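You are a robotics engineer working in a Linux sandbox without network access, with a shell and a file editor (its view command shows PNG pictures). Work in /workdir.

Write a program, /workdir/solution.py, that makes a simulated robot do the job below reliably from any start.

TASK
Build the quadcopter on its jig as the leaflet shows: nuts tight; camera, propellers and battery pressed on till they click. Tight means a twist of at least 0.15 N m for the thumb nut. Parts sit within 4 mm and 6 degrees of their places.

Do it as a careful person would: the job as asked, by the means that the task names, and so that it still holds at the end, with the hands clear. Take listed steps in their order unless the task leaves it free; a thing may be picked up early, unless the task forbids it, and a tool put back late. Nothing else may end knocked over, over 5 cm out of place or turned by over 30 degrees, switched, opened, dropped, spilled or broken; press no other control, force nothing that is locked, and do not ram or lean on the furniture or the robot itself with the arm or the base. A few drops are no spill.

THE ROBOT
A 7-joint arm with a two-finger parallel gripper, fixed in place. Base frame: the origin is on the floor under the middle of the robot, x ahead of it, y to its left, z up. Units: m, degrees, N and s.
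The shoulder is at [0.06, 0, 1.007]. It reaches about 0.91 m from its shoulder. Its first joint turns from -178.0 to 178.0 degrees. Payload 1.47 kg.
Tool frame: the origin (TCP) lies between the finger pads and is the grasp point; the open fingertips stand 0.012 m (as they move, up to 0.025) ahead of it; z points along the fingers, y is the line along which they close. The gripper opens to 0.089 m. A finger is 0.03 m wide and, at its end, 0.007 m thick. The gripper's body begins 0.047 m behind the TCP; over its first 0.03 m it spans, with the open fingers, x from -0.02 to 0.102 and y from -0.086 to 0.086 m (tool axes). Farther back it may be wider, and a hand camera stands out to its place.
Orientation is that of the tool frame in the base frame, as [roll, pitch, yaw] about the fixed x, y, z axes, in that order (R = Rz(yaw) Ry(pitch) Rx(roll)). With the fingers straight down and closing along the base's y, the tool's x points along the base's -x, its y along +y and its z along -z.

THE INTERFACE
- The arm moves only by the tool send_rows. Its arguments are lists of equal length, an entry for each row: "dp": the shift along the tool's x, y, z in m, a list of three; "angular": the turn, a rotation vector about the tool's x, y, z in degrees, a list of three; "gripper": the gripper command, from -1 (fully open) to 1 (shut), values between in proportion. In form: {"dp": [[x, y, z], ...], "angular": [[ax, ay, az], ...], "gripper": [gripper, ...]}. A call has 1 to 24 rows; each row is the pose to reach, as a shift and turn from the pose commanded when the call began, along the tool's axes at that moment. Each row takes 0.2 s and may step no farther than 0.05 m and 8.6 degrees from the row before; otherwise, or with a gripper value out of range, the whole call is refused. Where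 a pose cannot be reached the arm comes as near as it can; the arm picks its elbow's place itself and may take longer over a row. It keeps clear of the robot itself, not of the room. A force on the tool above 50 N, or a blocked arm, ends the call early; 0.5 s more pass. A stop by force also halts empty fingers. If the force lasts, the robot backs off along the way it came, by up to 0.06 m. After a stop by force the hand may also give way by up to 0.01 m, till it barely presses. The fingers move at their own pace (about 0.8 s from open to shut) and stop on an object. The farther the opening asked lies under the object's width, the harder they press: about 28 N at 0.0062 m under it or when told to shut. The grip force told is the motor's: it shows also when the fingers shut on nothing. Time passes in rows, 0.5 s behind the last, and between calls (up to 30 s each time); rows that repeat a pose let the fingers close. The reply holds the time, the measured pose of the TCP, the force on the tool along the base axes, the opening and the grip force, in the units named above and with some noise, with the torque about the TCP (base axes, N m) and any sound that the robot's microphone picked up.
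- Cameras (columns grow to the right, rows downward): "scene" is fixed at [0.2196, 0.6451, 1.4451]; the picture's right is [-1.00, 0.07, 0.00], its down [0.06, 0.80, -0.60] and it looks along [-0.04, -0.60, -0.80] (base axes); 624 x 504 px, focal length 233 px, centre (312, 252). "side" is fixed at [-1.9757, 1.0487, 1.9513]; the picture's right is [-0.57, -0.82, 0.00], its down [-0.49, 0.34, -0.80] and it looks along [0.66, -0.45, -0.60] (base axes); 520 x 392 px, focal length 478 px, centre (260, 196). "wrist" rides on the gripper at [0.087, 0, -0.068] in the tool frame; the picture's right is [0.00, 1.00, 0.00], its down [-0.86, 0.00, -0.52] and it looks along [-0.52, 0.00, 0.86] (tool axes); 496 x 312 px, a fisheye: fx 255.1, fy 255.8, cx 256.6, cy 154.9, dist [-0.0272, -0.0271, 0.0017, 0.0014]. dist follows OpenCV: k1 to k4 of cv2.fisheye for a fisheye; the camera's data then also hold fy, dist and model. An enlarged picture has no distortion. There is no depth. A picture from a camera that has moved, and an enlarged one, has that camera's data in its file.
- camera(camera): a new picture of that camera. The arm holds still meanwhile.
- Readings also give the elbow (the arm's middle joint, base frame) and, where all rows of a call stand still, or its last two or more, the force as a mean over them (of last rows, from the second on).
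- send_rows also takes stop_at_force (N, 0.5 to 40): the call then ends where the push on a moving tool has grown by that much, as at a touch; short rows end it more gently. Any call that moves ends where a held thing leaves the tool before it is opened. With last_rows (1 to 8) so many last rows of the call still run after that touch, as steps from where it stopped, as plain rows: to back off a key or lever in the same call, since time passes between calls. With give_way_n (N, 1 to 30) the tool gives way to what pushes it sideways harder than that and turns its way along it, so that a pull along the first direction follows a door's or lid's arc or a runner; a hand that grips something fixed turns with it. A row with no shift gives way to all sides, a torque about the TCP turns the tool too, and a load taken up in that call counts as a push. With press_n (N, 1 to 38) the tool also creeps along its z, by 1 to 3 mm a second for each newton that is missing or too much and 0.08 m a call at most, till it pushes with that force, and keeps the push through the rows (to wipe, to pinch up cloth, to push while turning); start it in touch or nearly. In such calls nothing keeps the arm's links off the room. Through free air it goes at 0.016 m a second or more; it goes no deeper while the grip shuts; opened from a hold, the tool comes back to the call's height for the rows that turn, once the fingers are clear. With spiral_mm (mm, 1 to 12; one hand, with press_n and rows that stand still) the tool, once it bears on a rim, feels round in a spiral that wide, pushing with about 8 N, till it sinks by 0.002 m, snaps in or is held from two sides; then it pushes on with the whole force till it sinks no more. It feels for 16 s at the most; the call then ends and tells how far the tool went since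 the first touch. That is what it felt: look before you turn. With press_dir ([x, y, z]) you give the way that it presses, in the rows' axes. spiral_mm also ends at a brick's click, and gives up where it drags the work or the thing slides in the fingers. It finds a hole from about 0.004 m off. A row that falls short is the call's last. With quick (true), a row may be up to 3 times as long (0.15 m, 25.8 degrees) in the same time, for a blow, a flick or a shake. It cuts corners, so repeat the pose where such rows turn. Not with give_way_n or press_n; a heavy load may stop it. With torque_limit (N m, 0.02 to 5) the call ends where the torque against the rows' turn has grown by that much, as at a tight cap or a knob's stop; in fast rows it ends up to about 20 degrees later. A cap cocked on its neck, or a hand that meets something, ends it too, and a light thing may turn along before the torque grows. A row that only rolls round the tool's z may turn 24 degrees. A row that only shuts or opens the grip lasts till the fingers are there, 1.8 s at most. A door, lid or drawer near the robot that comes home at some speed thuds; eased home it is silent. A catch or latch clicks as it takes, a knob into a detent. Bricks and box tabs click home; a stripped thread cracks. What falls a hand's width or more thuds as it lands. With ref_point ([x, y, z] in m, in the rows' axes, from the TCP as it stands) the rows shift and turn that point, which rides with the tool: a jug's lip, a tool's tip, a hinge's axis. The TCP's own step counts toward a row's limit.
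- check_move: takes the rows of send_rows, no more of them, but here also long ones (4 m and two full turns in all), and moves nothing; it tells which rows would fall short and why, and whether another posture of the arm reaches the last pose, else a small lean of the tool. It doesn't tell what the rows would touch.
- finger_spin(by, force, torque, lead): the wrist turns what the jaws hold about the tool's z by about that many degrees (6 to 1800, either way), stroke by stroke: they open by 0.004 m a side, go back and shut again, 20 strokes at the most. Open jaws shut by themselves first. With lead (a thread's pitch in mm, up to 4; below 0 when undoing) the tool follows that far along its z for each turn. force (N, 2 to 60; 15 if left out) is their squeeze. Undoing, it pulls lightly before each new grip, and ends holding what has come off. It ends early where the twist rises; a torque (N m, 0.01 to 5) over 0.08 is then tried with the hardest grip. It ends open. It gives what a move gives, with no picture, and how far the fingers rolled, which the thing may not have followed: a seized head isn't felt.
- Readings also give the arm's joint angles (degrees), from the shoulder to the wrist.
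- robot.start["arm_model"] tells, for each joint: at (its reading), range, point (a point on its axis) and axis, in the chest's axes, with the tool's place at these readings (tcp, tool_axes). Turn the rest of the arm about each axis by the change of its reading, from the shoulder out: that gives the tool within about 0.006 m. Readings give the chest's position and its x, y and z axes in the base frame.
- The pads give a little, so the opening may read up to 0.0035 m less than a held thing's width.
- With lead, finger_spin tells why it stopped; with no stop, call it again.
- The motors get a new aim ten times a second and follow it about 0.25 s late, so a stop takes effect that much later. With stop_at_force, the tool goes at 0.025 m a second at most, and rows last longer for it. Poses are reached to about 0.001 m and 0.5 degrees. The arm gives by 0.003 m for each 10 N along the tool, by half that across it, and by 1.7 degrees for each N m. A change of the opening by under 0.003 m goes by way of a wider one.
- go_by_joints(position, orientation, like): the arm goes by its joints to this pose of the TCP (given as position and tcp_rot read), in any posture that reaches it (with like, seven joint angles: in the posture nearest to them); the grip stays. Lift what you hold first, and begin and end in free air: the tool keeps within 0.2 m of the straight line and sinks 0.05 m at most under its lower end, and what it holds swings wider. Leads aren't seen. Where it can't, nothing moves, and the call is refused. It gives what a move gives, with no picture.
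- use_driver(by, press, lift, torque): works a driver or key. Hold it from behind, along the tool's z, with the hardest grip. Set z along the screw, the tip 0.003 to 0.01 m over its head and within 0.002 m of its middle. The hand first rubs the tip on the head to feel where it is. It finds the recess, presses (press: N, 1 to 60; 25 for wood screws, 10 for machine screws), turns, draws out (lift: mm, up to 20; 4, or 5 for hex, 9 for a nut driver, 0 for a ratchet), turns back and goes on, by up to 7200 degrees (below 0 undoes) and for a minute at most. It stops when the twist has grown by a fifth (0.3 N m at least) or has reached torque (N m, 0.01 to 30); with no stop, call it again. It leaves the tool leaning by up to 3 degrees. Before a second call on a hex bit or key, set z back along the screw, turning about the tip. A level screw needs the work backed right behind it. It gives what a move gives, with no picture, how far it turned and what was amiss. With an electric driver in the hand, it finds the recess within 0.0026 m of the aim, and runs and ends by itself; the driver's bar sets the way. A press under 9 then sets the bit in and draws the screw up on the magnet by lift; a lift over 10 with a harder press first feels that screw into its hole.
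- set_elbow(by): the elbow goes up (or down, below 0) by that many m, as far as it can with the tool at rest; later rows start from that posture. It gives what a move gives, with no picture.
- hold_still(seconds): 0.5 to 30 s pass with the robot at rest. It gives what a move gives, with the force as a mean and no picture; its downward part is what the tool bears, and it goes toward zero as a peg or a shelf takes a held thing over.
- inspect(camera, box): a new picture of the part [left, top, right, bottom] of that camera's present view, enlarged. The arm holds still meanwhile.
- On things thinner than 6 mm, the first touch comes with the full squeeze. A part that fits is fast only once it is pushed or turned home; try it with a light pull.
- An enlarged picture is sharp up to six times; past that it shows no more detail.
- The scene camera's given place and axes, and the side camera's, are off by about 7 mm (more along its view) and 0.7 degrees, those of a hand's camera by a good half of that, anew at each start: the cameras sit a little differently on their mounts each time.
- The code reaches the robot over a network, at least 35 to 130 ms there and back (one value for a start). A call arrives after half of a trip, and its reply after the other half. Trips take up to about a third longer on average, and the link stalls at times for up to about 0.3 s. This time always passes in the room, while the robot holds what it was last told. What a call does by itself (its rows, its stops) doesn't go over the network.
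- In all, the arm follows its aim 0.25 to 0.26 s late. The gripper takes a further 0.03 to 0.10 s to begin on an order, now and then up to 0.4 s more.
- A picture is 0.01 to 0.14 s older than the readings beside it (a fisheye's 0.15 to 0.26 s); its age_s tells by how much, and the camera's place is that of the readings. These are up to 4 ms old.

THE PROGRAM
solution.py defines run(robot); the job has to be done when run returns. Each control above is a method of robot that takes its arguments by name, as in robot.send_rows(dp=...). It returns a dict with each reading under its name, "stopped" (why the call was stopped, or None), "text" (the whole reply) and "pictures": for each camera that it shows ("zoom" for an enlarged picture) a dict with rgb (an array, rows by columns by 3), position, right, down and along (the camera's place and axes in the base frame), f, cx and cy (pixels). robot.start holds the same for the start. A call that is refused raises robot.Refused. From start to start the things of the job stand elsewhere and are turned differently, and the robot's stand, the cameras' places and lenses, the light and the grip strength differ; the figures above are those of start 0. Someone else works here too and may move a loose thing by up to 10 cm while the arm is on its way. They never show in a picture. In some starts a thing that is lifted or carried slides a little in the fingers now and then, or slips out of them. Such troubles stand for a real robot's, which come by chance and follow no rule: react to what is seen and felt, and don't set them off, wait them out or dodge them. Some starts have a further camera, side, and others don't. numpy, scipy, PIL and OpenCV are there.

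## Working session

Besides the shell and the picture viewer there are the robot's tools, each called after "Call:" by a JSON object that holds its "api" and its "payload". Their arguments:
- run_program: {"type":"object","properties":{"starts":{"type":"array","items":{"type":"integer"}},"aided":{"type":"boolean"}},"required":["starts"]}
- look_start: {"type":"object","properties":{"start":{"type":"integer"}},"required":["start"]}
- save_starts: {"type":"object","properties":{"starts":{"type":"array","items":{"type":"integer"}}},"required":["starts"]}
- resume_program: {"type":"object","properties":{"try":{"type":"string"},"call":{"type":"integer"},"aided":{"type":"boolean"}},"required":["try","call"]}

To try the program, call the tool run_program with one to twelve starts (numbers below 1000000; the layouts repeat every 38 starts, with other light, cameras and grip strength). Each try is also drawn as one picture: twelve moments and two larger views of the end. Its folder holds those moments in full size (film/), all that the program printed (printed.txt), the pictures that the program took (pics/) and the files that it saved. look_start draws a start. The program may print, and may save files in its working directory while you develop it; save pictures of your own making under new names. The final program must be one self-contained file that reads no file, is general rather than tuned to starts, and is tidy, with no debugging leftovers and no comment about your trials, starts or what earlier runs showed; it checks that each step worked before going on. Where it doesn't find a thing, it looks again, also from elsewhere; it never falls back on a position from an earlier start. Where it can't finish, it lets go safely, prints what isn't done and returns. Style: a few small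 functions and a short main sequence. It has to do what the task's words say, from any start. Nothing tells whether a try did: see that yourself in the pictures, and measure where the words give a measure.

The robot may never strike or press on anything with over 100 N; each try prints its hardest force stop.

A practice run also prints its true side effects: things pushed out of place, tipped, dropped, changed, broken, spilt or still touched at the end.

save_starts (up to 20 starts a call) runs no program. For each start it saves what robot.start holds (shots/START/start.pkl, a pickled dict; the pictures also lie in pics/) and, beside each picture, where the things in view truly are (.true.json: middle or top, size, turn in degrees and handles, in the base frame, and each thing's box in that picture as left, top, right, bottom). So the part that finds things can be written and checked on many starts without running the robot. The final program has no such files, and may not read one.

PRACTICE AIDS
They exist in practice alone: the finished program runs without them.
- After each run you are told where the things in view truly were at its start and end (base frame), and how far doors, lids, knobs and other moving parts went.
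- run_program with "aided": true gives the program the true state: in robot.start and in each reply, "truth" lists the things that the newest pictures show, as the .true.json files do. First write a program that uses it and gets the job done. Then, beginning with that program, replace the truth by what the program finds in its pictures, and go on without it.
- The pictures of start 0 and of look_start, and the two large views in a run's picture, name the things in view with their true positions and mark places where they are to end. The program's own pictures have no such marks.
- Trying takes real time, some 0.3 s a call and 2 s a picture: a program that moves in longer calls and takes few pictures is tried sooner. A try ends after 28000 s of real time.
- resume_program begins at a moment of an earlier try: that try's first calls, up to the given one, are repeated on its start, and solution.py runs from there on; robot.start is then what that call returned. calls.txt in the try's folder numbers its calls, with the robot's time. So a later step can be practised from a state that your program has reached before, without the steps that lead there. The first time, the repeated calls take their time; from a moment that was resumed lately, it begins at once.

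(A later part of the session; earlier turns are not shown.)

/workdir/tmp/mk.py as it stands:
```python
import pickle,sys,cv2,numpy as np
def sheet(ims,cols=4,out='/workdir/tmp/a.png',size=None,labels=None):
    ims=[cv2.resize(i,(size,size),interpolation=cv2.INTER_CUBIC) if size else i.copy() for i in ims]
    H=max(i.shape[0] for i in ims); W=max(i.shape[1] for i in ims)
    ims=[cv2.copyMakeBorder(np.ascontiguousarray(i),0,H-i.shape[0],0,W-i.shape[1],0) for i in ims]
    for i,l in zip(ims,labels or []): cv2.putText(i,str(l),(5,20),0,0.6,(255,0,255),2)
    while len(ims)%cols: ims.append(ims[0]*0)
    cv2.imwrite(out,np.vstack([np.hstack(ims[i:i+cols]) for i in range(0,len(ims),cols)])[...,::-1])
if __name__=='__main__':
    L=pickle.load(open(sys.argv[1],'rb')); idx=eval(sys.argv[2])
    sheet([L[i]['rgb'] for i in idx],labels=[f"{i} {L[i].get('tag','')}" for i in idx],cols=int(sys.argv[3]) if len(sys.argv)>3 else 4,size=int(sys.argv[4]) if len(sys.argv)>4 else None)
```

```bash
cd /workdir; awk '$1>=596 && $1<=790' runs/021_start46/out.txt | cut -c1-200 | grep -v "left" | awk 'NR<=120'; for s in 57 43 47 48 51 40 41 53 49 46; do echo -n "$s: "; grep -o "g[0-9]*" runs/021_start$s/out.txt | grep -E "g[0-9]+" | sort | uniq -c | sort -k1 -n -r | head -3 | tr '\n' ' '; echo; done
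```

```text
 596 1014.7   . send_rows 21 {} z849.9 j41,2,-148 F [0.1, -0.1, -0.9] M [-0.01, 0.0, -0.01] o33.8 g0  
 597 1017.1   . send_rows 9 {'stop_at_force': 4.0} z827.4 j41,5,-148 F [-0.2, -1.1, -0.5] M [-0.01, -0.01, 0.03] o33.8 g0  
 598 1018.1   . send_rows 2 {} z827.8 j41,5,-148 F [-0.2, 0.6, 0.3] M [-0.02, -0.01, 0.02] o33.8 g0  
 599 1018.9   . send_rows 1 {} z827.9 j40,5,-150 F [-0.6, 0.4, 0.5] M [-0.03, -0.01, -0.03] o33.8 g0  
 600 1019.8   . send_rows 2 {} z827.9 j41,5,-150 F [0.2, 0.4, -0.1] M [0.02, 0.03, 0.0] o33.8 g0  
 601 1021.0   . send_rows 2 {} z827.9 j41,5,-150 F [-0.7, 0.2, 0.0] M [0.0, 0.02, -0.02] o23.6 g22  
 602 1021.8   . send_rows 1 {} z827.9 j41,5,-150 F [-0.9, -0.3, 2.6] M [-0.03, -0.01, 0.04] o23.6 g22  
 603 1027.1   . send_rows 24 {'torque_limit': 0.24} z827.4 j50,4,150 F [3.1, 0.9, -0.7] M [0.01, -0.01, -0.02] o23.6 g22  
 603 1027.1 turned 300 of 300 (13, 0.24) M -0.02
 604 1028.3   . send_rows 2 {} z827.4 j50,4,150 F [0.5, -0.1, -0.2] M [0.02, 0.02, 0.01] o33.6 g0  
 605 1031.7   . send_rows 14 {} z826.5 j32,5,-148 F [0.8, -0.1, 0.2] M [0.01, 0.0, 0.01] o33.6 g0  
 606 1032.7   . send_rows 2 {} z829.2 j32,5,-148 F [-0.5, 0.3, -0.5] M [0.01, -0.02, 0.02] o33.6 g0  
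 607 1034.0   . send_rows 2 {} z829.2 j32,5,-148 F [-0.4, 0.9, -0.7] M [-0.01, 0.0, -0.01] o23.5 g22  
 608 1034.8   . send_rows 1 {} z829.2 j32,5,-148 F [-0.6, -1.0, 2.9] M [0.01, 0.03, 0.02] o23.5 g22  
 609 1040.8   . send_rows 23 {'torque_limit': 0.23299999999999998} z828.6 j44,5,148 F [-0.8, -0.1, 2.7] M [-0.03, -0.01, 0.12] o23.5 g22  
 609 1040.8 turned 298 of 298 (13, 0.23299999999999998) M 0.12
 610 1041.9   . send_rows 2 {} z827.5 j44,5,148 F [-0.7, 0.2, -0.1] M [-0.03, 0.03, 0.0] o33.4 g0  
 611 1045.1   . send_rows 13 {} z827.6 j35,5,-149 F [0.2, 0.6, 0.9] M [-0.01, -0.01, 0.01] o33.4 g0  
 612 1046.1   . send_rows 2 {} z827.6 j36,5,-149 F [-0.4, -0.1, -0.6] M [0.0, 0.01, 0.0] o33.4 g0  
 613 1047.2   . send_rows 2 {} z827.7 j36,5,-149 F [0.1, -0.2, 0.6] M [-0.03, 0.0, 0.02] o23.8 g21  
 614 1048.0   . send_rows 1 {} z827.6 j35,5,-149 F [-0.2, -1.5, 2.0] M [0.01, 0.01, 0.05] o23.8 g22  
 615 1056.6   . send_rows 23 {'torque_limit': 0.22599999999999998} z826.4 j47,5,149 F [0.5, 0.7, -0.5] M [0.02, 0.0, 0.17] o24.1 g22  
 615 1056.6 turned 299 of 299 (13, 0.22599999999999998) M 0.17
 616 1057.8   . send_rows 2 {} z826.4 j47,5,149 F [-0.4, 0.5, -0.2] M [0.05, 0.04, -0.01] o33.9 g0  
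 617 1060.9   . send_rows 13 {} z826.8 j29,5,-148 F [0.2, -1.1, -1.4] M [-0.01, -0.01, 0.01] o33.9 g0  
 618 1061.9   . send_rows 2 {} z828.6 j28,5,-148 F [-0.3, 0.0, -0.2] M [0.02, -0.01, -0.01] o33.9 g0  
 619 1063.3   . send_rows 2 {} z828.6 j28,5,-148 F [-1.3, 0.4, 0.4] M [0.01, 0.0, 0.03] o24.1 g22  
 620 1064.0   . send_rows 1 {} z828.6 j28,5,-148 F [-1.0, -1.2, 2.0] M [0.0, -0.01, 0.02] o24.1 g22  
 621 1067.8   . send_rows 23 {'torque_limit': 0.219} z827.4 j34,5,-35 F [0.1, -0.5, 0.2] M [0.04, -0.05, -0.01] o23.9 g22 STOP row 10: the torque grew by the amount asked; the commanded pose is now th
 621 1067.8 turned 114 of 298 (13, 0.219) M -0.01
 622 1068.9   . send_rows 2 {} z827.4 j34,5,-35 F [-0.6, 0.7, -0.5] M [0.0, -0.04, 0.0] o33.5 g0  
 623 1070.7   . send_rows 6 {} z827.6 j26,5,-149 F [0.1, -0.2, 0.1] M [0.01, -0.02, -0.02] o33.5 g0  
 624 1071.7   . send_rows 2 {} z827.6 j26,5,-149 F [0.0, 1.5, 0.6] M [0.01, 0.02, -0.01] o33.5 g0  
 625 1072.8   . send_rows 2 {} z827.6 j26,5,-149 F [0.1, 0.7, 0.5] M [0.01, -0.03, 0.03] o23.8 g21  
 626 1073.6   . send_rows 1 {} z827.6 j26,5,-149 F [3.3, 1.4, 0.4] M [-0.01, -0.03, 0.02] o23.8 g22  
 627 1077.8   . send_rows 23 {'torque_limit': 0.212} z827.2 j32,5,-33 F [0.2, -1.6, 0.7] M [-0.02, 0.02, -0.02] o23.7 g22 STOP row 11: the torque grew by the amount asked; the commanded pose is now th
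 627 1077.8 turned 116 of 299 (13, 0.212) M -0.02
 628 1079.0   . send_rows 2 {} z827.2 j32,5,-33 F [-0.1, -0.5, 0.4] M [-0.05, 0.02, 0.02] o33.6 g0  
 629 1080.8   . send_rows 6 {} z827.5 j24,5,-149 F [0.5, -0.4, 0.1] M [0.01, 0.02, 0.0] o33.6 g0  
 630 1081.7   . send_rows 2 {} z828.8 j24,5,-149 F [-0.2, 0.0, 0.6] M [-0.01, 0.01, 0.03] o33.6 g0  
 631 1082.9   . send_rows 2 {} z828.9 j24,5,-148 F [0.7, -1.8, -0.6] M [0.0, -0.03, -0.02] o23.7 g22  
 632 1083.7   . send_rows 1 {} z828.8 j24,5,-149 F [0.2, -1.1, 2.6] M [-0.07, 0.03, 0.05] o23.7 g22  
 633 1085.0   . send_rows 23 {'torque_limit': 0.205} z827.4 j26,5,-122 F [-0.5, -0.3, 0.3] M [-0.02, 0.0, -0.01] o23.7 g22 STOP row 3: the torque grew by the amount asked; the commanded pose is now th
 633 1085.0 turned 27 of 298 (13, 0.205) M -0.01
 634 1086.2   . send_rows 2 {} z827.4 j26,5,-122 F [-0.2, -0.2, 0.3] M [-0.03, 0.0, 0.02] o31.7 g0  
 635 1087.3   . send_rows 3 {} z842.8 j26,3,-123 F [-1.0, -0.7, 0.1] M [0.0, -0.01, 0.01] o31.7 g0  
 636 1088.3   . send_rows 2 {} z859.8 j26,1,-124 F [0.9, -0.6, 0.2] M [0.0, 0.03, -0.01] o31.7 g0  
 636 1088.3 TIGHT False
 637 1090.5   . send_rows 8 {} z849.5 j26,18,-142 F [0.0, -0.8, 0.5] M [-0.02, -0.01, 0.03] o33.7 g0  
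 638 1092.9   . send_rows 9 {'stop_at_force': 4.0} z829.8 j26,21,-141 F [0.9, 1.1, 0.2] M [0.0, 0.0, 0.01] o33.7 g0  
 639 1093.8   . send_rows 2 {} z829.9 j26,21,-141 F [-0.5, 0.5, -0.1] M [0.02, 0.01, 0.0] o33.7 g0  
 640 1094.6   . send_rows 1 {} z828.4 j25,21,-149 F [-0.6, -1.3, 0.2] M [-0.02, -0.02, 0.03] o33.7 g0  
 641 1095.6   . send_rows 2 {} z828.7 j25,21,-149 F [0.6, 0.1, -0.2] M [0.02, -0.01, 0.01] o33.7 g0  
 642 1097.0   . send_rows 2 {} z828.7 j25,21,-149 F [0.2, 0.1, 0.2] M [0.01, -0.04, 0.02] o23.5 g22  
 643 1097.7   . send_rows 1 {} z828.7 j25,21,-149 F [-0.4, -1.3, 2.1] M [0.01, 0.02, 0.05] o23.5 g22  
 644 1103.9   . send_rows 24 {'torque_limit': 0.24} z827.5 j66,20,135 F [0.3, -1.0, 1.8] M [-0.01, -0.04, 0.07] o23.0 g22  
 644 1103.9 turned 299 of 299 (13, 0.24) M 0.07
 645 1105.1   . send_rows 2 {} z827.3 j66,20,135 F [0.3, 0.0, 0.7] M [-0.01, 0.0, 0.01] o33.5 g0  
 646 1108.2   . send_rows 13 {} z827.0 j27,21,-136 F [0.1, 1.4, 0.8] M [0.05, -0.03, 0.01] o33.5 g0  
 647 1109.2   . send_rows 2 {} z828.2 j27,21,-136 F [0.6, 0.0, 0.5] M [-0.02, -0.02, 0.02] o33.5 g0  
 648 1110.4   . send_rows 2 {} z828.1 j27,21,-136 F [0.1, -0.1, -0.1] M [-0.02, -0.02, 0.04] o24.0 g22  
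 649 1111.1   . send_rows 1 {} z828.1 j27,21,-136 F [-0.7, -1.4, 2.0] M [-0.05, -0.03, 0.0] o24.0 g21  
 650 1119.9   . send_rows 23 {'torque_limit': 0.23299999999999998} z827.2 j67,20,136 F [0.8, -0.2, -0.6] M [-0.02, 0.02, 0.15] o23.2 g22  
 650 1119.9 turned 286 of 286 (13, 0.23299999999999998) M 0.15
 651 1121.1   . send_rows 2 {} z827.2 j67,20,136 F [0.2, -0.5, -0.3] M [0.01, 0.01, 0.02] o33.5 g0  
 652 1124.2   . send_rows 13 {} z826.7 j27,21,-136 F [-0.7, -0.3, 0.9] M [-0.04, 0.02, 0.0] o33.5 g0  
 653 1125.2   . send_rows 2 {} z828.6 j27,20,-136 F [0.8, 0.6, -0.8] M [0.0, 0.03, -0.01] o33.5 g0  
 654 1126.4   . send_rows 2 {} z828.6 j27,20,-136 F [-1.8, 1.2, -0.3] M [0.03, -0.02, 0.01] o23.9 g22  
 655 1127.2   . send_rows 1 {} z828.6 j27,20,-136 F [-2.6, -0.6, 2.5] M [0.01, 0.04, -0.03] o23.9 g22  
 656 1129.0   . send_rows 22 {'torque_limit': 0.22599999999999998} z827.7 j33,20,-90 F [1.3, -0.9, -0.6] M [-0.05, 0.02, 0.03] o23.8 g22 STOP row 5: the torque grew by the amount asked; the commanded 
 656 1129.0 turned 45 of 286 (13, 0.22599999999999998) M 0.03
 657 1130.2   . send_rows 2 {} z827.7 j33,20,-91 F [0.1, 0.2, 0.2] M [-0.04, -0.06, -0.03] o33.6 g0  
 658 1131.3   . send_rows 3 {} z827.6 j24,21,-146 F [0.6, 0.7, 0.9] M [-0.03, 0.01, 0.03] o33.6 g0  
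 659 1132.3   . send_rows 2 {} z827.6 j24,21,-146 F [-0.2, -0.4, -0.2] M [0.01, 0.03, -0.04] o33.6 g0  
 660 1133.5   . send_rows 2 {} z827.6 j24,21,-146 F [0.1, 0.1, -0.7] M [0.0, 0.02, 0.03] o23.7 g22  
 661 1134.2   . send_rows 1 {} z827.6 j24,21,-146 F [0.2, 0.2, 0.7] M [-0.01, 0.0, 0.02] o23.7 g22  
 662 1143.0   . send_rows 23 {'torque_limit': 0.219} z827.0 j65,20,135 F [-1.0, -0.6, 0.2] M [0.04, 0.02, 0.08] o22.8 g21  
 662 1143.0 turned 296 of 296 (13, 0.219) M 0.08
 663 1144.2   . send_rows 2 {} z826.9 j65,20,135 F [0.6, 0.6, 0.9] M [-0.01, -0.03, 0.02] o33.4 g0  
 664 1147.4   . send_rows 13 {} z827.2 j25,21,-136 F [0.3, -0.9, -0.6] M [0.01, -0.02, 0.03] o33.4 g0  
 665 1148.3   . send_rows 2 {} z828.3 j25,21,-136 F [0.0, -0.4, 0.7] M [-0.03, 0.02, 0.0] o33.4 g0  
 666 1149.5   . send_rows 2 {} z828.4 j26,21,-136 F [2.5, 1.6, 0.4] M [0.03, -0.06, 0.04] o24.1 g22  
 667 1150.3   . send_rows 1 {} z828.2 j26,21,-136 F [-0.4, 0.5, 1.2] M [0.01, 0.0, 0.05] o24.1 g22  
 668 1152.2   . send_rows 23 {'torque_limit': 0.212} z826.6 j32,20,-90 F [0.6, -0.4, -0.2] M [-0.01, -0.01, 0.02] o23.7 g22 STOP row 5: the torque grew by the amount asked; the commanded pose is now t
 668 1152.2 turned 46 of 286 (13, 0.212) M 0.02
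 669 1153.4   . send_rows 2 {} z826.6 j32,20,-90 F [0.9, 0.4, 0.3] M [-0.04, 0.0, -0.01] o33.5 g0  
 670 1154.6   . send_rows 3 {} z827.1 j22,22,-147 F [-0.4, 0.4, 0.2] M [-0.01, -0.02, -0.02] o33.5 g0  
 671 1155.5   . send_rows 2 {} z827.9 j22,21,-146 F [0.8, 0.4, 0.5] M [-0.01, -0.03, 0.04] o33.5 g0  
 672 1156.7   . send_rows 2 {} z828.0 j22,21,-146 F [0.0, 0.6, -0.6] M [0.0, -0.02, -0.02] o23.4 g22  
 673 1157.5   . send_rows 1 {} z827.9 j22,22,-146 F [0.2, 0.0, 2.2] M [-0.04, 0.02, 0.02] o23.4 g21  
 674 1159.0   . send_rows 23 {'torque_limit': 0.205} z827.0 j26,21,-118 F [-0.2, 0.8, 0.8] M [0.01, 0.01, 0.0] o23.4 g22 STOP row 3: the torque grew by the amount asked; the commanded pose is now the 
 674 1159.0 turned 28 of 296 (13, 0.205) M 0.00
 675 1160.3   . send_rows 2 {} z827.0 j26,21,-118 F [-0.2, 0.5, 1.1] M [-0.01, -0.01, -0.03] o31.6 g0  
 676 1161.5   . send_rows 3 {} z840.8 j26,19,-119 F [0.0, 0.3, 0.2] M [-0.01, 0.0, 0.02] o31.6 g0  
 677 1162.5   . send_rows 2 {} z859.0 j25,17,-120 F [0.0, -0.2, -0.2] M [0.01, -0.02, -0.02] o31.6 g0  
 677 1162.5 TIGHT False
 678 1164.7   . send_rows 8 {} z850.2 j20,2,-147 F [0.3, 0.1, 0.6] M [-0.02, 0.0, 0.03] o33.6 g0  
 679 1167.0   . send_rows 9 {'stop_at_force': 4.0} z828.7 j20,5,-145 F [0.6, -0.2, -0.1] M [0.0, -0.02, -0.04] o33.6 g0  
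 680 1168.0   . send_rows 2 {} z828.6 j20,5,-145 F [-0.2, -0.3, -0.7] M [0.02, 0.02, 0.0] o33.6 g0  
 681 1168.8   . send_rows 1 {} z827.5 j20,6,-150 F [-0.5, 0.8, 0.3] M [0.01, 0.0, -0.01] o33.6 g0  
 682 1169.7   . send_rows 2 {} z828.7 j20,5,-150 F [1.4, 0.6, 0.2] M [0.02, 0.01, -0.02] o33.6 g0  
 683 1170.9   . send_rows 2 {} z828.7 j20,5,-150 F [0.5, -1.6, -0.3] M [0.01, 0.02, 0.02] o23.5 g22  
 684 1171.7   . send_rows 1 {} z828.7 j20,5,-150 F [-0.5, -0.9, 2.0] M [-0.01, 0.02, 0.01] o23.5 g22  
 685 1181.0   . send_rows 24 {'torque_limit': 0.24} z827.3 j36,5,148 F [-3.0, -1.0, 0.5] M [-0.05, 0.06, 0.21] o23.5 g22  
 685 1181.0 turned 300 of 300 (13, 0.24) M 0.21
 686 1182.2   . send_rows 2 {} z827.6 j36,5,148 F [-0.5, 0.7, -0.1] M [0.01, 0.01, 0.0] o33.5 g0  
 687 1185.4   . send_rows 13 {} z827.6 j19,5,-148 F [-0.3, -0.3, 1.1] M [0.03, -0.04, 0.03] o33.5 g0  
 688 1186.4   . send_rows 2 {} z828.5 j19,5,-149 F [-0.4, -0.6, 0.7] M [0.03, -0.01, -0.02] o33.5 g0  
 689 1187.7   . send_rows 2 {} z828.4 j19,5,-149 F [0.7, 0.2, 0.1] M [-0.02, 0.01, 0.0] o23.7 g21  
 690 1188.5   . send_rows 1 {} z828.4 j19,5,-149 F [-1.2, 0.0, 2.7] M [-0.01, 0.02, 0.03] o23.7 g22  
 691 1191.8   . send_rows 23 {'torque_limit': 0.23299999999999998} z826.6 j24,6,-60 F [0.5, -1.3, 1.0] M [-0.02, 0.03, -0.03] o23.7 g22 STOP row 8: the torque grew by the amount asked; the commanded p
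 691 1191.8 turned 89 of 299 (13, 0.23299999999999998) M -0.03
 692 1193.0   . send_rows 2 {} z826.6 j24,6,-60 F [0.5, 0.5, -0.4] M [0.0, 0.0, 0.0] o33.7 g0  
 693 1194.4   . send_rows 4 {} z825.7 j18,6,-149 F [0.4, -0.2, -0.4] M [0.02, -0.02, 0.02] o33.7 g0  
 694 1195.4   . send_rows 2 {} z829.1 j18,5,-150 F [-0.7, -0.2, 0.6] M [0.0, 0.02, 0.03] o33.7 g0  
 695 1196.7   . send_rows 2 {} z829.0 j18,5,-150 F [-0.1, -0.8, -0.3] M [0.0, -0.01, 0.01] o23.7 g22  
 696 1197.5   . send_rows 1 {} z829.0 j18,5,-150 F [0.6, -1.2, 3.5] M [-0.02, -0.03, 0.05] o23.7 g22  
 697 1206.9   . send_rows 24 {'torque_limit': 0.22599999999999998} z827.5 j35,5,147 F [-1.0, 0.3, 0.8] M [0.01, -0.11, 0.21] o23.7 g21  
 697 1206.9 turned 300 of 300 (13, 0.22599999999999998) M 0.21
 698 1208.0   . send_rows 2 {} z827.5 j35,5,148 F [-0.1, 0.4, 0.2] M [-0.01, -0.02, 0.03] o33.5 g0  
57:     424 g0     268 g24      34 g23 
43:     435 g0     280 g28      30 g27 
47:     452 g0     247 g28      29 g27 
48:     422 g0     253 g24      18 g23 
51:     478 g0     250 g22      25 g21 
40:     413 g0     253 g28      18 g27 
41:     394 g0     219 g27      37 g26 
53:     470 g0     370 g25     112 g19 
49:     730 g0     244 g28      31 g27 
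46:     591 g0     372 g22      30 g21 
```

```bash
cd /workdir; tmp/lg 021_start53 200 | awk '/STEP 18/{f=1} f' | head -70;  awk '$1>=780 && $1<=830' runs/021_start53/out.txt | grep "  \. " | cut -c1-190
```

```text
 781 1308.7 ==== STEP 18 battery real 2249 cpu 63 mem 492
 785 1315.4 find battery fit1.02 at[-163.  304.    8.] t7  [154, 155]
 785 1315.4 pick battery w30 m0.58 drop0.0 pitch20 roll0 tip[-0.2  0.  11.5] to [-0. -1. 49.]
 787 1318.5 confirm True 156 [-0.1  -0.   -0.13] [ 0.2  0.4 -0. ]
 790 1323.6    left 0.1
 793 1329.4 !! the battery slipped out of the fingers
 797 1335.8    + found battery fit1.01 at[-174.  265.    4.] t0 
 797 1335.8 frame [0, 1, 2, 3, 4, 5, 6, 7, 8, 9, 10, 11, 12, 13, 14, 15, 16, 17]
 801 1343.6 find battery fit1.02 at[-174.  265.    4.] t1  [159, 160]
 801 1343.6 pick battery w30 m0.77 drop0.0 pitch12 roll-0 tip[ 0.6 -0.   9.3] to [-0. -1. 49.]
 804 1352.7 confirm True 161 [-0.16 -0.23  0.32] [-0.2  0.4  0.2]
 807 1357.8    left -0.9
 811 1365.0 held 162 0.54  | 0.64 d[0.4 0.  0.4] r[ 0.3  0.1 -0.2] | 0.74 d[-0.5 -0.1  1.5] r[ 0.4 -1.1 -0.3] 
 816 1372.3    left 2.5
 816 1372.3 lowered True 1.1
 816 1372.3 inserted [-0.5   0.45  1.09] [-0.2  0.3 -0.1]
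 817 1373.9    left 7.0
 818 1375.8    left 8.5
 821 1380.4 rub (2.2,) [-0.1 -0.3  0. ]
 822 1382.3    left 8.0
 829 1392.2    left 6.7
 833 1399.3    left 9.3
 837 1407.0    left 11.5
 838 1408.5 !! the battery is not in its seat
 838 1408.5 frame [0, 1, 2, 3, 4, 5, 6, 7, 8, 9, 10, 11, 12, 13, 14, 15, 16, 17]
 843 1415.0 find battery fit0.74 at[ 0.  1. 60.] t1 TRUE d[  0.4   0.4 -10. ] t0 y0 [163, 164]
 843 1415.0 pick battery w30 m1.52 drop0.0 pitch0 roll0 tip[0.  0.  6.2] to [-0. -1. 49.]
 845 1418.0 confirm True 165 [ 0.03  0.09 -0.11] [ 0.1  0.1 -0. ]
 848 1423.1    left -0.6
 852 1427.3 held 166 0.29  | 0.70 d[ 0.2 -0.1  0.2] r[ 0.4 -0.1 -0.2] | 0.69 d[ 0.1 -0.1  0.3] r[ 0.6 -0.1 -0.2] 
 857 1433.6    left 3.2
 857 1433.6 lowered True 2.1
 857 1433.6 inserted [-0.69  0.57  2.12] [ 0.   0.2 -0. ]
 858 1435.2    left 4.4
 859 1437.0    left 8.7
 862 1440.4 rub (2.2,) [-0.4 -0.1  0. ]
 863 1442.1    left 8.1
 870 1451.7    left 7.0
 874 1459.0    left 9.1
 878 1466.7    left 11.6
 879 1468.0 !! the battery is not in its seat
 879 1468.0 frame [0, 1, 2, 3, 4, 5, 6, 7, 8, 9, 10, 11, 12, 13, 14, 15, 16, 17]
 884 1474.6 find battery fit0.76 at[-1. -0. 60.] t1 TRUE d[-0.4 -0.8 -9.9] t0 y0 [167, 168]
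 884 1474.6 pick battery w30 m1.56 drop0.0 pitch-6 roll-0 tip[-0.4  0.   7.8] to [-0. -1. 49.]
 886 1478.6 confirm True 169 [-0.1  -0.04  0.03] [-0.   0.4  0.3]
 889 1483.7    left 0.8
 893 1488.2 held 170 0.21  | 0.75 d[ 0.1 -0.1  0.2] r[ 0.3  0.4 -0.2] | 0.73 d[-0.  -0.1  0.3] r[ 0.5  0.3 -0.2] 
 898 1496.0    left 1.4
 898 1496.0 lowered True -0.1
 898 1496.0 inserted [-0.62  0.48 -0.08] [-0.1  0.2  0.1]
 899 1497.7    left 6.9
 900 1499.6    left 8.7
 903 1503.8 rub (2.2,) [0.1 0.1 0. ]
 904 1505.5    left 7.8
 910 1514.6    left 6.9
 914 1521.7    left 9.4
 918 1529.4    left 11.6
 919 1530.7 !! the battery is not in its seat
 919 1530.7 frame [0, 1, 2, 3, 4, 5, 6, 7, 8, 9, 10, 11, 12, 13, 14, 15, 16, 17]
 924 1537.3 find battery fit0.72 at[-1. -0. 61.] t3 TRUE d[ -0.4  -0.7 -10.7] t0 y-0 [171, 172]
 924 1537.3 pick battery w30 m1.69 drop0.0 pitch0 roll0 tip[0.  0.  6.3] to [-0. -1. 49.]
 926 1540.1 confirm True 173 [ 0.38  1.16 -0.73] [ 3.  -0.1 -0. ]
 929 1545.2    left -0.6
 933 1549.3 held 174 0.26  | 0.70 d[ 0.2 -0.   0.2] r[ 0.1  0.1 -0.3] | 0.70 d[ 0.1 -0.1  0.3] r[ 0.3  0.1 -0.3] 
 938 1557.0    left 1.6
 938 1557.0 lowered True -0.2
 938 1557.0 inserted [-0.02  0.69 -0.2 ] [-0.   0.1 -0.2]
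 939 1558.5    left 7.0
 940 1560.4    left 8.6
 943 1565.5 rub (2.2,) [0. 0. 0.]
 780 1307.3   . send_rows 14 {'stop_at_force': 10} z816.3 j67,12,96 F [-1.0, -0.3, 1.8] M [0.0, 0.01, 0.0] o0.0 g19 STOP row 9: touch heard: snap
 781 1308.7   . send_rows 4 {} z830.5 j68,9,98 F [-0.2, -0.5, -0.2] M [0.0, 0.01, 0.0] o0.0 g18  
 782 1311.9   . send_rows 13 {} z831.9 j50,50,61 F [-0.5, -0.8, -0.5] M [0.02, 0.0, 0.0] o88.8 g0  
 784 1315.4   . send_rows 14 {} z862.6 j21,55,90 F [-0.6, 0.4, 0.9] M [0.0, 0.0, 0.0] o88.8 g0  
 786 1318.5   . send_rows 10 {} z809.6 j23,62,126 F [1.2, -0.8, -0.7] M [0.0, -0.04, -0.01] o38.3 g0  
 788 1319.9   . send_rows 3 {'stop_at_force': 5} z801.0 j23,63,126 F [-0.9, -0.6, 0.2] M [0.0, 0.02, -0.02] o38.3 g0  
 789 1321.0   . send_rows 3 {'stop_at_force': 5} z792.4 j23,63,126 F [-0.3, -0.3, 0.0] M [0.01, 0.02, -0.05] o38.3 g0  
 790 1323.6   . send_rows 10 {'stop_at_force': 3} z778.0 j22,66,126 F [0.0, -0.2, -0.5] M [-0.02, 0.0, -0.02] o38.3 g0  
 791 1324.8   . send_rows 2 {} z778.3 j22,66,126 F [-0.1, -0.1, 0.9] M [0.0, 0.03, -0.05] o30.0 g25  
 792 1326.3   . send_rows 4 {} z790.4 j22,64,126 F [-0.5, -0.4, -0.8] M [-0.01, 0.04, -0.01] o30.0 g24  
 793 1329.4   . send_rows 22 {} z867.5 j35,41,73 F [0.4, 0.2, -0.2] M [-0.07, 0.03, 0.01] o0.1 g18 STOP row 13: the held thing left the tool; the commanded pose is now the measured one 
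 794 1332.5   . send_rows 8 {} z890.9 j50,34,71 F [-0.8, 0.6, -0.2] M [0.01, 0.01, -0.01] o88.9 g0  
 796 1335.8   . send_rows 13 {} z898.7 j44,23,105 F [-0.3, -0.7, -0.7] M [0.02, -0.01, 0.0] o88.9 g0  
 798 1340.1   . send_rows 16 {} z829.3 j52,50,68 F [1.5, 1.3, -0.9] M [-0.03, 0.0, 0.05] o88.9 g0  
 800 1343.6   . send_rows 14 {} z856.8 j25,51,92 F [-0.5, 0.2, 0.1] M [0.0, 0.01, 0.0] o88.9 g0  
 802 1349.2   . send_rows 22 {} z843.5 j16,53,-46 F [-0.3, -0.4, -0.7] M [0.01, 0.05, 0.01] o38.1 g0  
 803 1352.7   . send_rows 15 {} z804.6 j11,59,-124 F [0.3, 0.6, -0.5] M [0.0, 0.02, 0.0] o38.1 g0  
 805 1354.1   . send_rows 3 {'stop_at_force': 5} z796.7 j11,61,-125 F [-0.5, -0.2, -0.3] M [0.01, 0.0, 0.01] o38.1 g0  
 806 1355.3   . send_rows 3 {'stop_at_force': 5} z788.2 j11,62,-125 F [0.5, -0.5, 0.3] M [0.01, 0.04, 0.01] o38.1 g0  
 807 1357.8   . send_rows 10 {'stop_at_force': 3} z772.2 j11,64,-125 F [0.3, -0.7, 0.5] M [0.02, -0.02, 0.02] o38.1 g0  
 808 1359.2   . send_rows 2 {} z772.5 j11,64,-125 F [0.0, 0.5, 0.0] M [-0.02, -0.03, 0.03] o30.0 g24  
 809 1360.4   . send_rows 3 {} z783.8 j11,63,-125 F [-0.5, 0.2, -0.8] M [0.01, 0.01, 0.02] o30.0 g25  
 810 1365.0   . send_rows 20 {} z841.0 j32,20,-9 F [0.2, -0.3, -0.9] M [0.01, -0.01, -0.03] o30.0 g25  
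 812 1366.2   . send_rows 2 {'stop_at_force': 4} z841.6 j32,20,-8 F [0.5, -0.5, 0.2] M [-0.02, 0.0, 0.01] o30.0 g25  
 813 1367.0   . send_rows 1 {'stop_at_force': 4} z839.0 j32,20,-8 F [-0.3, -0.5, -1.2] M [0.02, -0.01, -0.02] o30.0 g25  
 814 1367.7   . send_rows 1 {'stop_at_force': 4} z837.8 j32,21,-8 F [-0.4, -0.2, -0.3] M [0.0, -0.01, -0.03] o30.0 g25  
 815 1368.5   . send_rows 1 {'stop_at_force': 4} z836.3 j32,20,-9 F [0.6, -0.3, -1.5] M [-0.03, 0.02, 0.02] o30.0 g25  
 816 1372.3   . send_rows 16 {'stop_at_force': 3} z829.6 j32,21,-9 F [0.0, -0.8, 0.3] M [0.04, -0.04, -0.03] o30.0 g25 STOP row 16: touch 
 817 1373.9   . send_rows 5 {'stop_at_force': 9} z829.6 j32,21,-9 F [-0.5, -0.5, 2.2] M [-0.01, 0.04, 0.03] o30.0 g25 STOP row 5: touch 
 818 1375.8   . send_rows 6 {'stop_at_force': 14} z829.5 j32,21,-9 F [-1.0, -0.6, 1.2] M [0.0, 0.03, -0.02] o30.0 g25 STOP row 6: touch 
 819 1376.6   . send_rows 1 {} z829.4 j32,21,-9 F [-0.3, -0.9, 3.9] M [0.0, 0.01, 0.0] o30.0 g25  
 820 1379.6   . send_rows 22 {'stop_at_force': 5} z829.5 j32,21,-9 F [-1.6, 0.2, 4.2] M [0.04, 0.03, 0.04] o30.0 g25 STOP row 12: touch 
 821 1380.4   . send_rows 1 {} z829.5 j32,21,-9 F [-1.2, -0.5, 3.9] M [-0.02, 0.03, -0.04] o30.0 g25  
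 822 1382.3   . send_rows 6 {'stop_at_force': 12} z829.5 j32,21,-9 F [-1.3, -1.1, 1.7] M [0.01, 0.02, 0.0] o30.0 g25 STOP row 6: touch 
 823 1383.1   . send_rows 1 {} z829.7 j32,21,-9 F [-0.4, 0.6, -0.4] M [0.02, 0.01, -0.01] o30.0 g25  
 824 1384.2   . send_rows 2 {} z828.9 j32,21,-9 F [-0.2, -0.5, 0.4] M [-0.02, 0.01, 0.01] o37.8 g0  
 825 1385.4   . send_rows 3 {} z842.0 j32,21,-9 F [-0.1, -0.6, 0.6] M [0.03, -0.02, -0.01] o38.3 g0  
 826 1386.4   . send_rows 2 {} z860.0 j32,19,-9 F [-1.2, 0.4, -0.4] M [-0.02, 0.02, 0.02] o38.0 g0  
 827 1387.8   . send_rows 2 {} z860.0 j32,19,-9 F [0.8, 0.3, -0.5] M [0.02, 0.0, -0.02] o0.0 g18  
 828 1389.0   . send_rows 3 {'stop_at_force': 4} z850.8 j30,11,-11 F [-1.0, 0.5, 0.2] M [0.02, -0.02, -0.02] o0.0 g20  
 829 1392.2   . send_rows 14 {'stop_at_force': 10} z844.6 j30,12,-11 F [-0.4, -1.0, 0.7] M [0.02, 0.03, -0.02] o0.0 g19 STOP row 13: touch 
 830 1393.6   . send_rows 4 {} z859.5 j30,10,-12 F [0.5, -0.5, 0.4] M [0.01, -0.01, 0.05] o0.0 g19  
```

```bash
cd /workdir; cat tmp/vs.py; cat tmp/lib.py; cat tmp/ed.py; cat src/d_vision.py
```

```text
import sys,cv2
sys.path.insert(0,'/workdir/tmp')
from mk import sheet
ims=[cv2.imread('/workdir/runs/%s/v%03d.jpg'%(sys.argv[1],i))[...,::-1] for i in eval(sys.argv[2])]
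sheet(ims,cols=int(sys.argv[3]) if len(sys.argv)>3 else 3,size=int(sys.argv[4]) if len(sys.argv)>4 else None)
import pickle,sys,time,os
sys.path.insert(0,'/workdir/tmp')
from mk import sheet
for _f in ('a_geom','b_parts','c_arm','d_vision','e_bench','f_grips','g_hands','h_job'):
    if os.path.exists(f'/workdir/src/{_f}.py'): exec(compile(open(f'/workdir/src/{_f}.py').read(),_f,'exec'))
np.set_printoptions(precision=2,suppress=True,linewidth=150)
STARTS=(0,1,2,4,5,6,7,8,9,10,11)
def pics(s): return pickle.load(open(f'/workdir/runs/008_start{s}/log.pkl','rb'))
def start(s): return pickle.load(open(f'/workdir/shots/{s}/start.pkl','rb'))
def overlay(v,items,scale=1,gamma=.75):
    im=cv2.resize(v.rgb,None,fx=scale,fy=scale,interpolation=cv2.INTER_CUBIC); im=(255*(im/255.)**gamma).astype(np.uint8)
    for sh,T in items:
        k,out,ci,co=sh.outline(carry(inv(T),v.eye))
        for u,a,b in zip((v.project(sh.points[k],T)+.5)*scale-.5,ci,co):
            if abs(u).max()<5000: cv2.circle(im,(int(u[0]*16),int(u[1]*16)),6,(0,255,0) if a!=b else (255,0,255),-1,cv2.LINE_AA,4)
    return im
PAL=np.array([(0,0,0),(90,120,150),(190,170,110),(30,30,30),(150,150,150),(255,255,255),(0,0,0),(0,0,80),(255,0,0),(255,120,0),(200,150,0),(0,0,0),(255,255,0),(0,200,0),(0,200,200),(0,60,255),(160,0,255)],np.uint8)
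def classes(v):
    p=v.planes.astype(int).copy(); p[0]=60; p[6]=0; p[7]=0; p[11]=0; im=PAL[p.argmax(0)]; im[p.argmax(0)==0]=(255,150,255); return im
KINDS={k.name:k for k in [JIG,*CARDS,*SEARCH_ORDER]}
def rd(run): return run if '/' in run else '/workdir/runs/'+run
def pk(run,i): return pickle.load(open(f'{rd(run)}/p{i:03d}.pkl','rb'))
def view(run,i,holding=False):
    d=pk(run,i); p=dict(d['picture']); p['rgb']=cv2.imdecode(p['rgb'],1); v=View(p,d['T'].copy(),d['gains']); v.d=d; v.index=i
    v.in_front=[(finger_solids(d['opening']),d['tool'])]
    if not d['held']: v.hidden|=v.mask(*v.in_front[0])
    return v
def state(run,name='C',things=None):
    st=pickle.load(open(f'{rd(run)}/state{name}.pkl','rb')); sc=Scene.__new__(Scene); sc.things=[]
    for n,T,l,p in things or st['things']: t=Thing(KINDS[n],T,l); t.parked=p; sc.things.append(t)
    sc.jig=sc.things[0]; sc.table=sc.jig.T[2,3]-8; sc.backdrop=Relief(st['frame'],st['heights'].astype(np.float32)); sc.clear=Relief(st['frame'],st['clear'].astype(np.float32)); sc.bare=Relief(st['frame'],0*sc.clear.heights); sc.elbow_room=Relief(st['frame'],cv2.distanceTransform(np.uint8(sc.backdrop.heights<120),cv2.DIST_L2,5)); sc.st=st; sc.reserve()
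    return sc
def ps(T): return '%s %s'%(T[:3,3].round(2),turn_of(T).round(1))
def gs(g):
    if not g: return 'None'
    h,l=heading_and_lean(g.G); pl=(pose(turn=(0,0,-h))@pose(l))[:3,3]
    return 'w%.0f m%.2f drop%.1f pitch%.0f roll%.0f tip%s'%(g.faces.width,g.merit,g.drop,pl[1],pl[0],carry(g.G,(0,0,tip_reach(g.faces.width))).round(1))
def sub(p,a,b):
    p='/workdir/src/'+p+'.py' if '/' not in p else p
    s=open(p).read(); assert s.count(a)==1,(p,s.count(a),a); open(p,'w').write(s.replace(a,b))
def func(p,name,new):
    """replace a def (top-level or method) by new text"""
    import ast
    p='/workdir/src/'+p+'.py'; s=open(p).read(); L=s.split('\n')
    n=[n for n in ast.walk(ast.parse(s)) if isinstance(n,(ast.FunctionDef,ast.ClassDef)) and n.name==name]; assert len(n)==1,(name,len(n)); n=n[0]
    a=min([n.lineno]+[d.lineno for d in n.decorator_list])-1
    L[a:n.end_lineno]=new.strip('\n').split('\n') if new.strip() else []
    open(p,'w').write('\n'.join(L))


# ---------------------------------------------------------------- seeing

HUES = {"red": (-23, 9, 0.35), "orange": (1, 8, 0.45), "gold": (15, 5, 0.4), "brass": (20, 11, 0.35),
        "yellow": (23, 7, 0.4), "green": (110, 24, 0.22), "teal": (148, 9, 0.4), "blue": (182, 11, 0.4),
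        "purple": (235, 22, 0.2)}
UNSURE = 90
RANDOM = np.random.default_rng(0)


def ramp(x, zero, one):
    return np.clip((x - zero) / (one - zero), 0, 1)


def chroma(rgb):
    """Brightness, and the colour's place along blue to red and along purple to green."""
    r, g, b = np.moveaxis(rgb, -1, 0)
    value = (r + g + b) / 3
    return value, (r - b) / (value + 50), (g - (r + b) / 2) * 1.155 / (value + 50)


def colour_planes(rgb):
    """How well each pixel fits each of the colours, from 0 to 255."""
    value, warm, green = chroma(rgb)
    strength, hue = np.hypot(warm, green), np.degrees(np.arctan2(green, warm))
    shade = 1 + 0.7 * ramp(value, 110, 30)
    plain = ramp(np.abs(green - 0.02), 0.14, 0.09)

    def band(low, high):
        return plain * ramp(warm / shade, low - 0.02, low + 0.02) * ramp(warm / shade, high + 0.02, high - 0.02)

    planes = {"any": value / 255,
              "table": band(-0.28, -0.112) * ramp(value, 20, 35),
              "tan": band(0.11, 0.27) * ramp(value, 25, 45),
              "black": np.maximum(band(-0.112, 0.13) * ramp(value, 125, 60), ramp(value, 25, 15) * ramp(strength, 0.4, 0.25)),
              "grey": band(-0.112, 0.06) * ramp(value, 30, 60),
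              "white": band(-0.07, 0.125) * ramp(value, 60, 110),
              "steel": band(-0.12, 0.13),
              "navy": ramp(value, 100, 50) * ramp(warm, 0.05, -0.1)}
    for name, (middle, width, least) in HUES.items():
        planes[name] = ramp(np.abs(wrap(hue - middle)), width + 5, width - 2) * ramp(strength, least - 0.1, least + 0.1)
    return (np.array([planes[name] for name in COLOURS]) * 255).astype(np.uint8)


def white_balance(picture):
    """The gains that give the bench top, which is the coolest of the large plain patches, its usual blue-grey."""
    rgb = cv2.GaussianBlur(picture["rgb"], (0, 0), 1.2).reshape(-1, 3).astype(np.float32)
    value, warm, green = chroma(rgb)
    top = plain = (warm > -0.42) & (np.abs(green - 0.02) < 0.12) & (value > 60) & (value < 170)
    if plain.sum() < 200:
        return np.ones(3, np.float32)
    for share in 5, 50, 50, 50, 50, 50:
        top = plain & (np.abs(warm - np.percentile(warm[top], share, method="nearest")) < 0.06)
    gains = np.array([0.86, 1.02, 1.12], np.float32) / np.median(rgb[top] / value[top, None], axis=0)
    return gains / gains.mean()


class View:
    """A picture without distortion, and where it was taken from."""

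    def __init__(self, picture, T, gains):
        self.T, self.gains, self.f, self.centre = T, gains, picture["f"], np.array([picture["cx"], picture["cy"]]) - 0.5
        rgb = cv2.GaussianBlur(picture["rgb"].astype(np.float32), (0, 0), 0.7) * gains
        self.planes = colour_planes(rgb)
        self.rgb = np.clip(rgb + 0.5, 0, 255).astype(np.uint8)
        self.size = np.array(self.rgb.shape[1::-1])
        self.hidden = np.pad(np.zeros(self.size[::-1] - 4, bool), 2, constant_values=True)
        self.eye, self.in_front, self.claims = self.T[:3, 3], [], {}

    def project(self, points, T=np.eye(4)):
        seen = carry((inv(self.T) @ T).astype(np.asarray(points).dtype), points)
        return seen[..., :2] * (self.f / np.maximum(seen[..., 2:], 5)) + self.centre.astype(seen.dtype)

    def rays(self, pixels):
        return unit(np.column_stack([(pixels - self.centre) / self.f, np.ones(len(pixels))])) @ self.T[:3, :3].T

    def cells(self, pixels):
        x, y = np.moveaxis((pixels + 0.5).astype(np.int32), -1, 0)
        return np.clip(y, 0, self.size[1] - 1), np.clip(x, 0, self.size[0] - 1)

    def shows(self, points):
        return ~self.hidden[self.cells(self.project(points))]

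    def mask(self, solids, T, grow=2):
        mask = np.zeros(self.size[::-1], np.uint8)
        for solid in solids:
            hull = cv2.convexHull(np.clip(self.project(solid.corners, T), -9999, 9999).round().astype(np.int32))
            cv2.fillConvexPoly(mask, hull, 1)
        return cv2.dilate(mask, np.ones((2 * grow + 1,) * 2, np.uint8)) > 0

    def claim(self, thing):
        """The pixels that this thing accounts for."""
        key = thing.kind.name, thing.T.tobytes()
        if key not in self.claims:
            self.claims[key] = False
            if self.shows(thing.skin).any():
                for colour in {s.colour for s in thing.shape.solids} - {"any", "tan", thing.kind.ground}:
                    solids = [s for s in thing.shape.solids if s.colour == colour]
                    self.claims[key] |= self.mask(solids, thing.T, 3) & (self.planes[COLOURS.index(colour)] > 25)
        return self.claims[key]

    def unexplained(self, things):
        """The colour planes, with what is hidden or belongs to these things marked as unsure."""
        taken = self.hidden.copy()
        for thing in things:
            taken |= self.claim(thing)
        planes = self.planes.copy()
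        np.copyto(planes[1:], UNSURE, where=taken)
        return planes


def likeness(shape, poses, view, planes, count=96):
    """For each pose, how well the shape's colour borders agree with the picture, from 0 to 1."""
    eyes = np.einsum("nji,nj->ni", poses[:, :3, :3], view.eye - poses[:, :3, 3])
    ways = shape.pairs_from(eyes)
    y, x = view.cells(view.project(shape.pairs[ways, :, :count].reshape(len(poses), -1, 3), poses))
    cell = (y * view.size[0] + x).reshape(len(poses), 2, count)
    fit = planes.ravel()[cell + shape.pair_colours[ways, None, :count] * planes[0].size] / np.float32(255)
    value = planes.ravel()[cell].astype(np.float32)
    contrast = np.minimum(np.abs(value[:, 0] - value[:, 1]) * 4 / (value[:, 0] + 30), 1)
    return np.mean(fit[:, 0] * (0.25 + 0.75 * np.maximum(1 - fit[:, 1], 0.8 * contrast)), 1)


def jiggled(poses, middle, eye, size, free):
    """Poses shaken about the shape's middle, most of all along the line of sight."""
    count, centres = len(poses), carry(poses, middle)
    size = size * RANDOM.uniform(0.2, 1.3, (count, 1))
    shift = RANDOM.normal(size=(count, 3)) * size * [1, 1, 0]
    shift += unit(centres - eye) * RANDOM.normal(size=(count, 1)) * size * free[0]
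    turn = RANDOM.normal(size=(count, 3)) * size * free[1:]
    return pose(centres + shift, turn) @ shifted(poses, -centres)


def climb(score, T, middle, eye, size, free, rounds=9):
    """The best pose near T by a shrinking random search, and its score."""
    poses = T[None]
    for k in range(rounds):
        trial = jiggled(poses[RANDOM.integers(len(poses), size=160)], middle, eye, size * 0.8 ** k, free)
        poses = np.concatenate([poses, trial])
        scores = score(poses)
        order = np.argsort(-scores)[:8]
        poses = poses[order]
    return poses[0], scores[order[0]]


def find_edges(shape, T, view, reach, others):
    """Where the picture's edges lie beside the shape's: points, image normals, offsets in pixels and weights."""
    k, out, inside, outside = shape.outline(carry(inv(T), view.eye))
    points = carry(T, shape.points[k])
    seen = view.shows(points)
    for solids, frame in others:
        to = carry(inv(frame), points) - carry(inv(frame), view.eye)
        seen &= first_hit(solids, carry(inv(frame), view.eye), unit(to))[0] > np.linalg.norm(to, axis=1) - 1.5
    k, out, inside, outside, points = k[seen], out[seen], inside[seen], outside[seen], points[seen]
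    if not len(k):
        return points, np.zeros((0, 2)), np.zeros(0), np.zeros(0)
    pixels = view.project(points)
    normals = unit(view.project(shape.points[k] + 0.1 * shape.along[k], T) - pixels)[:, ::-1] * [1, -1]
    normals *= np.sign(np.sum(normals * (view.project(shape.points[k] + 0.1 * out, T) - pixels), 1))[:, None]
    steps = np.arange(-reach - 4, reach + 5)
    line = (pixels[:, None] + steps[:, None] * normals[:, None]).astype(np.float32)
    rgb = cv2.remap(view.rgb.astype(np.float32), line, None, cv2.INTER_LINEAR, borderMode=cv2.BORDER_REPLICATE)
    slope = np.linalg.norm(rgb[:, 4:-2] - rgb[:, 2:-4], axis=2)
    before, here, after = slope[:, :-2], slope[:, 1:-1], slope[:, 2:]
    fit = view.planes[(inside[:, None], *view.cells(line))] / 255
    inner, outer = (fit[:, :-8] + fit[:, 1:-7] + fit[:, 2:-6]) / 3, (fit[:, 8:] + fit[:, 7:-1]) / 2
    strength = here / (rgb[:, 4:-4].mean(2) + 30) * (here >= before) * (here > after)
    merit = np.sqrt(ramp(strength, 0.03, 0.5)) * (0.1 + 0.9 * inner) * (1 - 0.5 * outer * (inside != outside)[:, None])
    best = np.arange(len(k)), np.argmax(merit * np.exp(-(steps[4:-4] / (reach + 1)) ** 2), 1)
    a, b, c = before[best], here[best], after[best]
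    offsets = steps[4:-4][best[1]] + np.clip(0.5 * (a - c) / np.minimum(a - 2 * b + c, -1e-6), -1, 1)
    return points, normals, offsets, merit[best] * np.where(inside == outside, 0.5, 1)


def refine(shape, T, views, spread, others=(), prior=None, pivot=None, reaches=(10, 7, 5, 3, 2, 2), mount=1e-4):
    """Fit the pose to the edges in the views, and tell what share of the edges was found.

    It may stray from the prior by about spread (shifts and turns, in the pivot's axes). With a mount of some
    millimetres, the camera's place on the hand is fitted too and the views are moved with it."""
    prior = T if prior is None else prior
    pivot = at(*carry(T, shape.middle)) if pivot is None else pivot
    nudges = pose(np.eye(6)[:, :3] * 1e-3, np.eye(6)[:, 3:] * 1e-3)
    firmness = np.diag(1 / np.array([*spread, *[mount] * 3, *[mount / 5] * 3]) ** 2)
    for reach in reaches:
        rows = []
        for view in views:
            points, normals, offset, merit = find_edges(shape, T, view, reach, [*others, *view.in_front])
            moves = np.concatenate([pivot @ nudges @ inv(pivot), view.T @ inv(nudges) @ inv(view.T)])
            slopes = np.sum((view.project(points, moves) - view.project(points)) * normals, 2).T * 1e3
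            error = 0.4 + 0.08 * view.f / np.linalg.norm(pivot[:3, 3] - view.eye)
            rows.append((slopes, offset, merit, merit * 60 / max(len(merit), 100) / error ** 2))
        J, offset, merit, weight = (np.concatenate(column) for column in zip(*rows))
        drift = inv(pivot) @ T @ inv(prior) @ pivot
        drift, step = np.concatenate([drift[:3, 3], turn_of(drift), np.zeros(6)]), np.zeros(12)
        for _ in range(6):
            trust = weight / (1 + ((offset - J @ step) / (0.35 * reach)) ** 2) ** 2
            step = np.linalg.solve(J.T @ (J * trust[:, None]) + firmness + np.eye(12) * 0.02,
                                   J.T @ (trust * offset) - firmness @ drift)
        T = pivot @ pose(step[:3], step[3:6]) @ inv(pivot) @ T
        for view in views if mount > 0.1 else ():
            view.T[:] = view.T @ pose(step[6:9], step[9:])
    found = (np.abs(offset - J @ step) < 1.8) * np.minimum(merit * 5, 1)
    return T, found.sum() / max(len(found), 20)


def guesses(kind, view, pixels, ground, count):
    """Random resting poses that put a point of the kind's key colour on one of the pixels."""
    solids = [s for s in kind.shape.solids if s.colour == kind.key]
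    ends = np.vstack([s.corners[RANDOM.integers(len(s.corners), size=(40, 2))] for s in solids])
    ends = ends[RANDOM.integers(len(ends), size=count)]
    marks = ends[:, 0] + (ends[:, 1] - ends[:, 0]) * RANDOM.random((count, 1))
    rests = np.array([shifted(R, -UP * carry(R, kind.shape.corners)[:, 2].min()) for R in kind.rests])
    loose = RANDOM.random((count, 1)) ** 2 * kind.loose
    poses = (pose(turn=RANDOM.normal(size=(count, 3)) * loose * [18, 18, 0])
             @ pose(turn=np.outer(RANDOM.uniform(0, 360, count), UP)) @ rests[RANDOM.integers(len(rests), size=count)])
    marks = carry(poses, marks[:, None])[:, 0]
    rays, spots = view.rays(pixels[RANDOM.integers(len(pixels), size=count)]), view.eye[None]
    for _ in range(2):
        height = ground(spots) + np.maximum(marks[:, 2], 0) + 12 * loose[:, 0]
        spots = view.eye + rays * ((height - view.eye[2]) / np.minimum(rays[:, 2], -0.1))[:, None]
    return shifted(poses, spots - marks)


def distinct(kind, poses, scores, count):
    """The best poses that differ from each other, with their scores."""
    order = np.argsort(-scores)[:12 * count]
    poses, scores = poses[order], scores[order]
    marks = carry(poses[:, None] @ kind.twins[::max(len(kind.twins) // 6, 1)], np.array([kind.shape.low, kind.shape.high]))
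    chosen, free = [], np.ones(len(poses), bool)
    while free.any() and len(chosen) < count:
        chosen.append(np.argmax(free))
        free &= np.linalg.norm(marks - marks[chosen[-1], 0], axis=3).max(2).min(1) > 0.3 * kind.shape.radius
    return poses[chosen], scores[chosen]


def best_guesses(kind, view, planes, pixels, ground, count):
    """A few different poses that fit these pixels best, with their scores."""
    def score(poses, samples):
        return np.concatenate([likeness(kind.shape, poses[k:k + 2000], view, planes, samples)
                               for k in range(0, len(poses), 2000)]) - kind.unrest(poses)

    poses = guesses(kind, view, pixels, ground, count)
    poses = poses[np.argsort(-score(poses, 16))[:count // 8]]
    poses, scores = distinct(kind, poses, score(poses, 48), 48)
    free = (1, 2, 2, 2) if kind.loose else (4, 0, 0, 0.6)
    for size in (4, 3, 2.5, 2, 1.5):
        trials = np.concatenate([poses, jiggled(np.tile(poses, (24, 1, 1)), kind.shape.middle, view.eye, size, free)])
        scores = score(trials, 48).reshape(25, -1)
        poses = trials[np.argmax(scores, 0) * len(poses) + np.arange(len(poses))]
    return list(zip(*distinct(kind, poses, score(poses, 96), 4)[::-1]))


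def key_pixels(kind, planes, most=1e9):
    """The pixels in patches of the kind's key colour; large patches are thinned out to this many."""
    mask = cv2.morphologyEx((planes[COLOURS.index(kind.key)] > 140).astype(np.uint8), cv2.MORPH_OPEN, np.ones((2, 2)))
    _, labels, stats, _ = cv2.connectedComponentsWithStats(mask)
    return np.argwhere(mask * RANDOM.random(mask.shape) > np.maximum(1 - most / stats[labels, 4], 0))[:, ::-1]
```

```bash
cd /workdir; python tmp/vs.py 021_start53 "[154,156,159,161,163,164]" 3 420; cp tmp/a.png tmp/b.png; ls runs/021_start53 | grep -v -E "^(p|v)[0-9]"; ls runs/021_start53/film
```

```text
calls.txt
film
film.png
out.txt
pics
printed.txt
solution.py
state00.pkl
state01.pkl
state02.pkl
state03.pkl
state04.pkl
state05.pkl
state06.pkl
state07.pkl
state08.pkl
state09.pkl
state10.pkl
state11.pkl
state12.pkl
state13.pkl
state14.pkl
state15.pkl
state16.pkl
state17.pkl
state18.pkl
stateC.pkl
00_0s.png
01_43s.png
02_109s.png
03_178s.png
04_286s.png
05_451s.png
06_732s.png
07_903s.png
08_1112s.png
09_1372s.png
10_1689s.png
11_2062s.png
```

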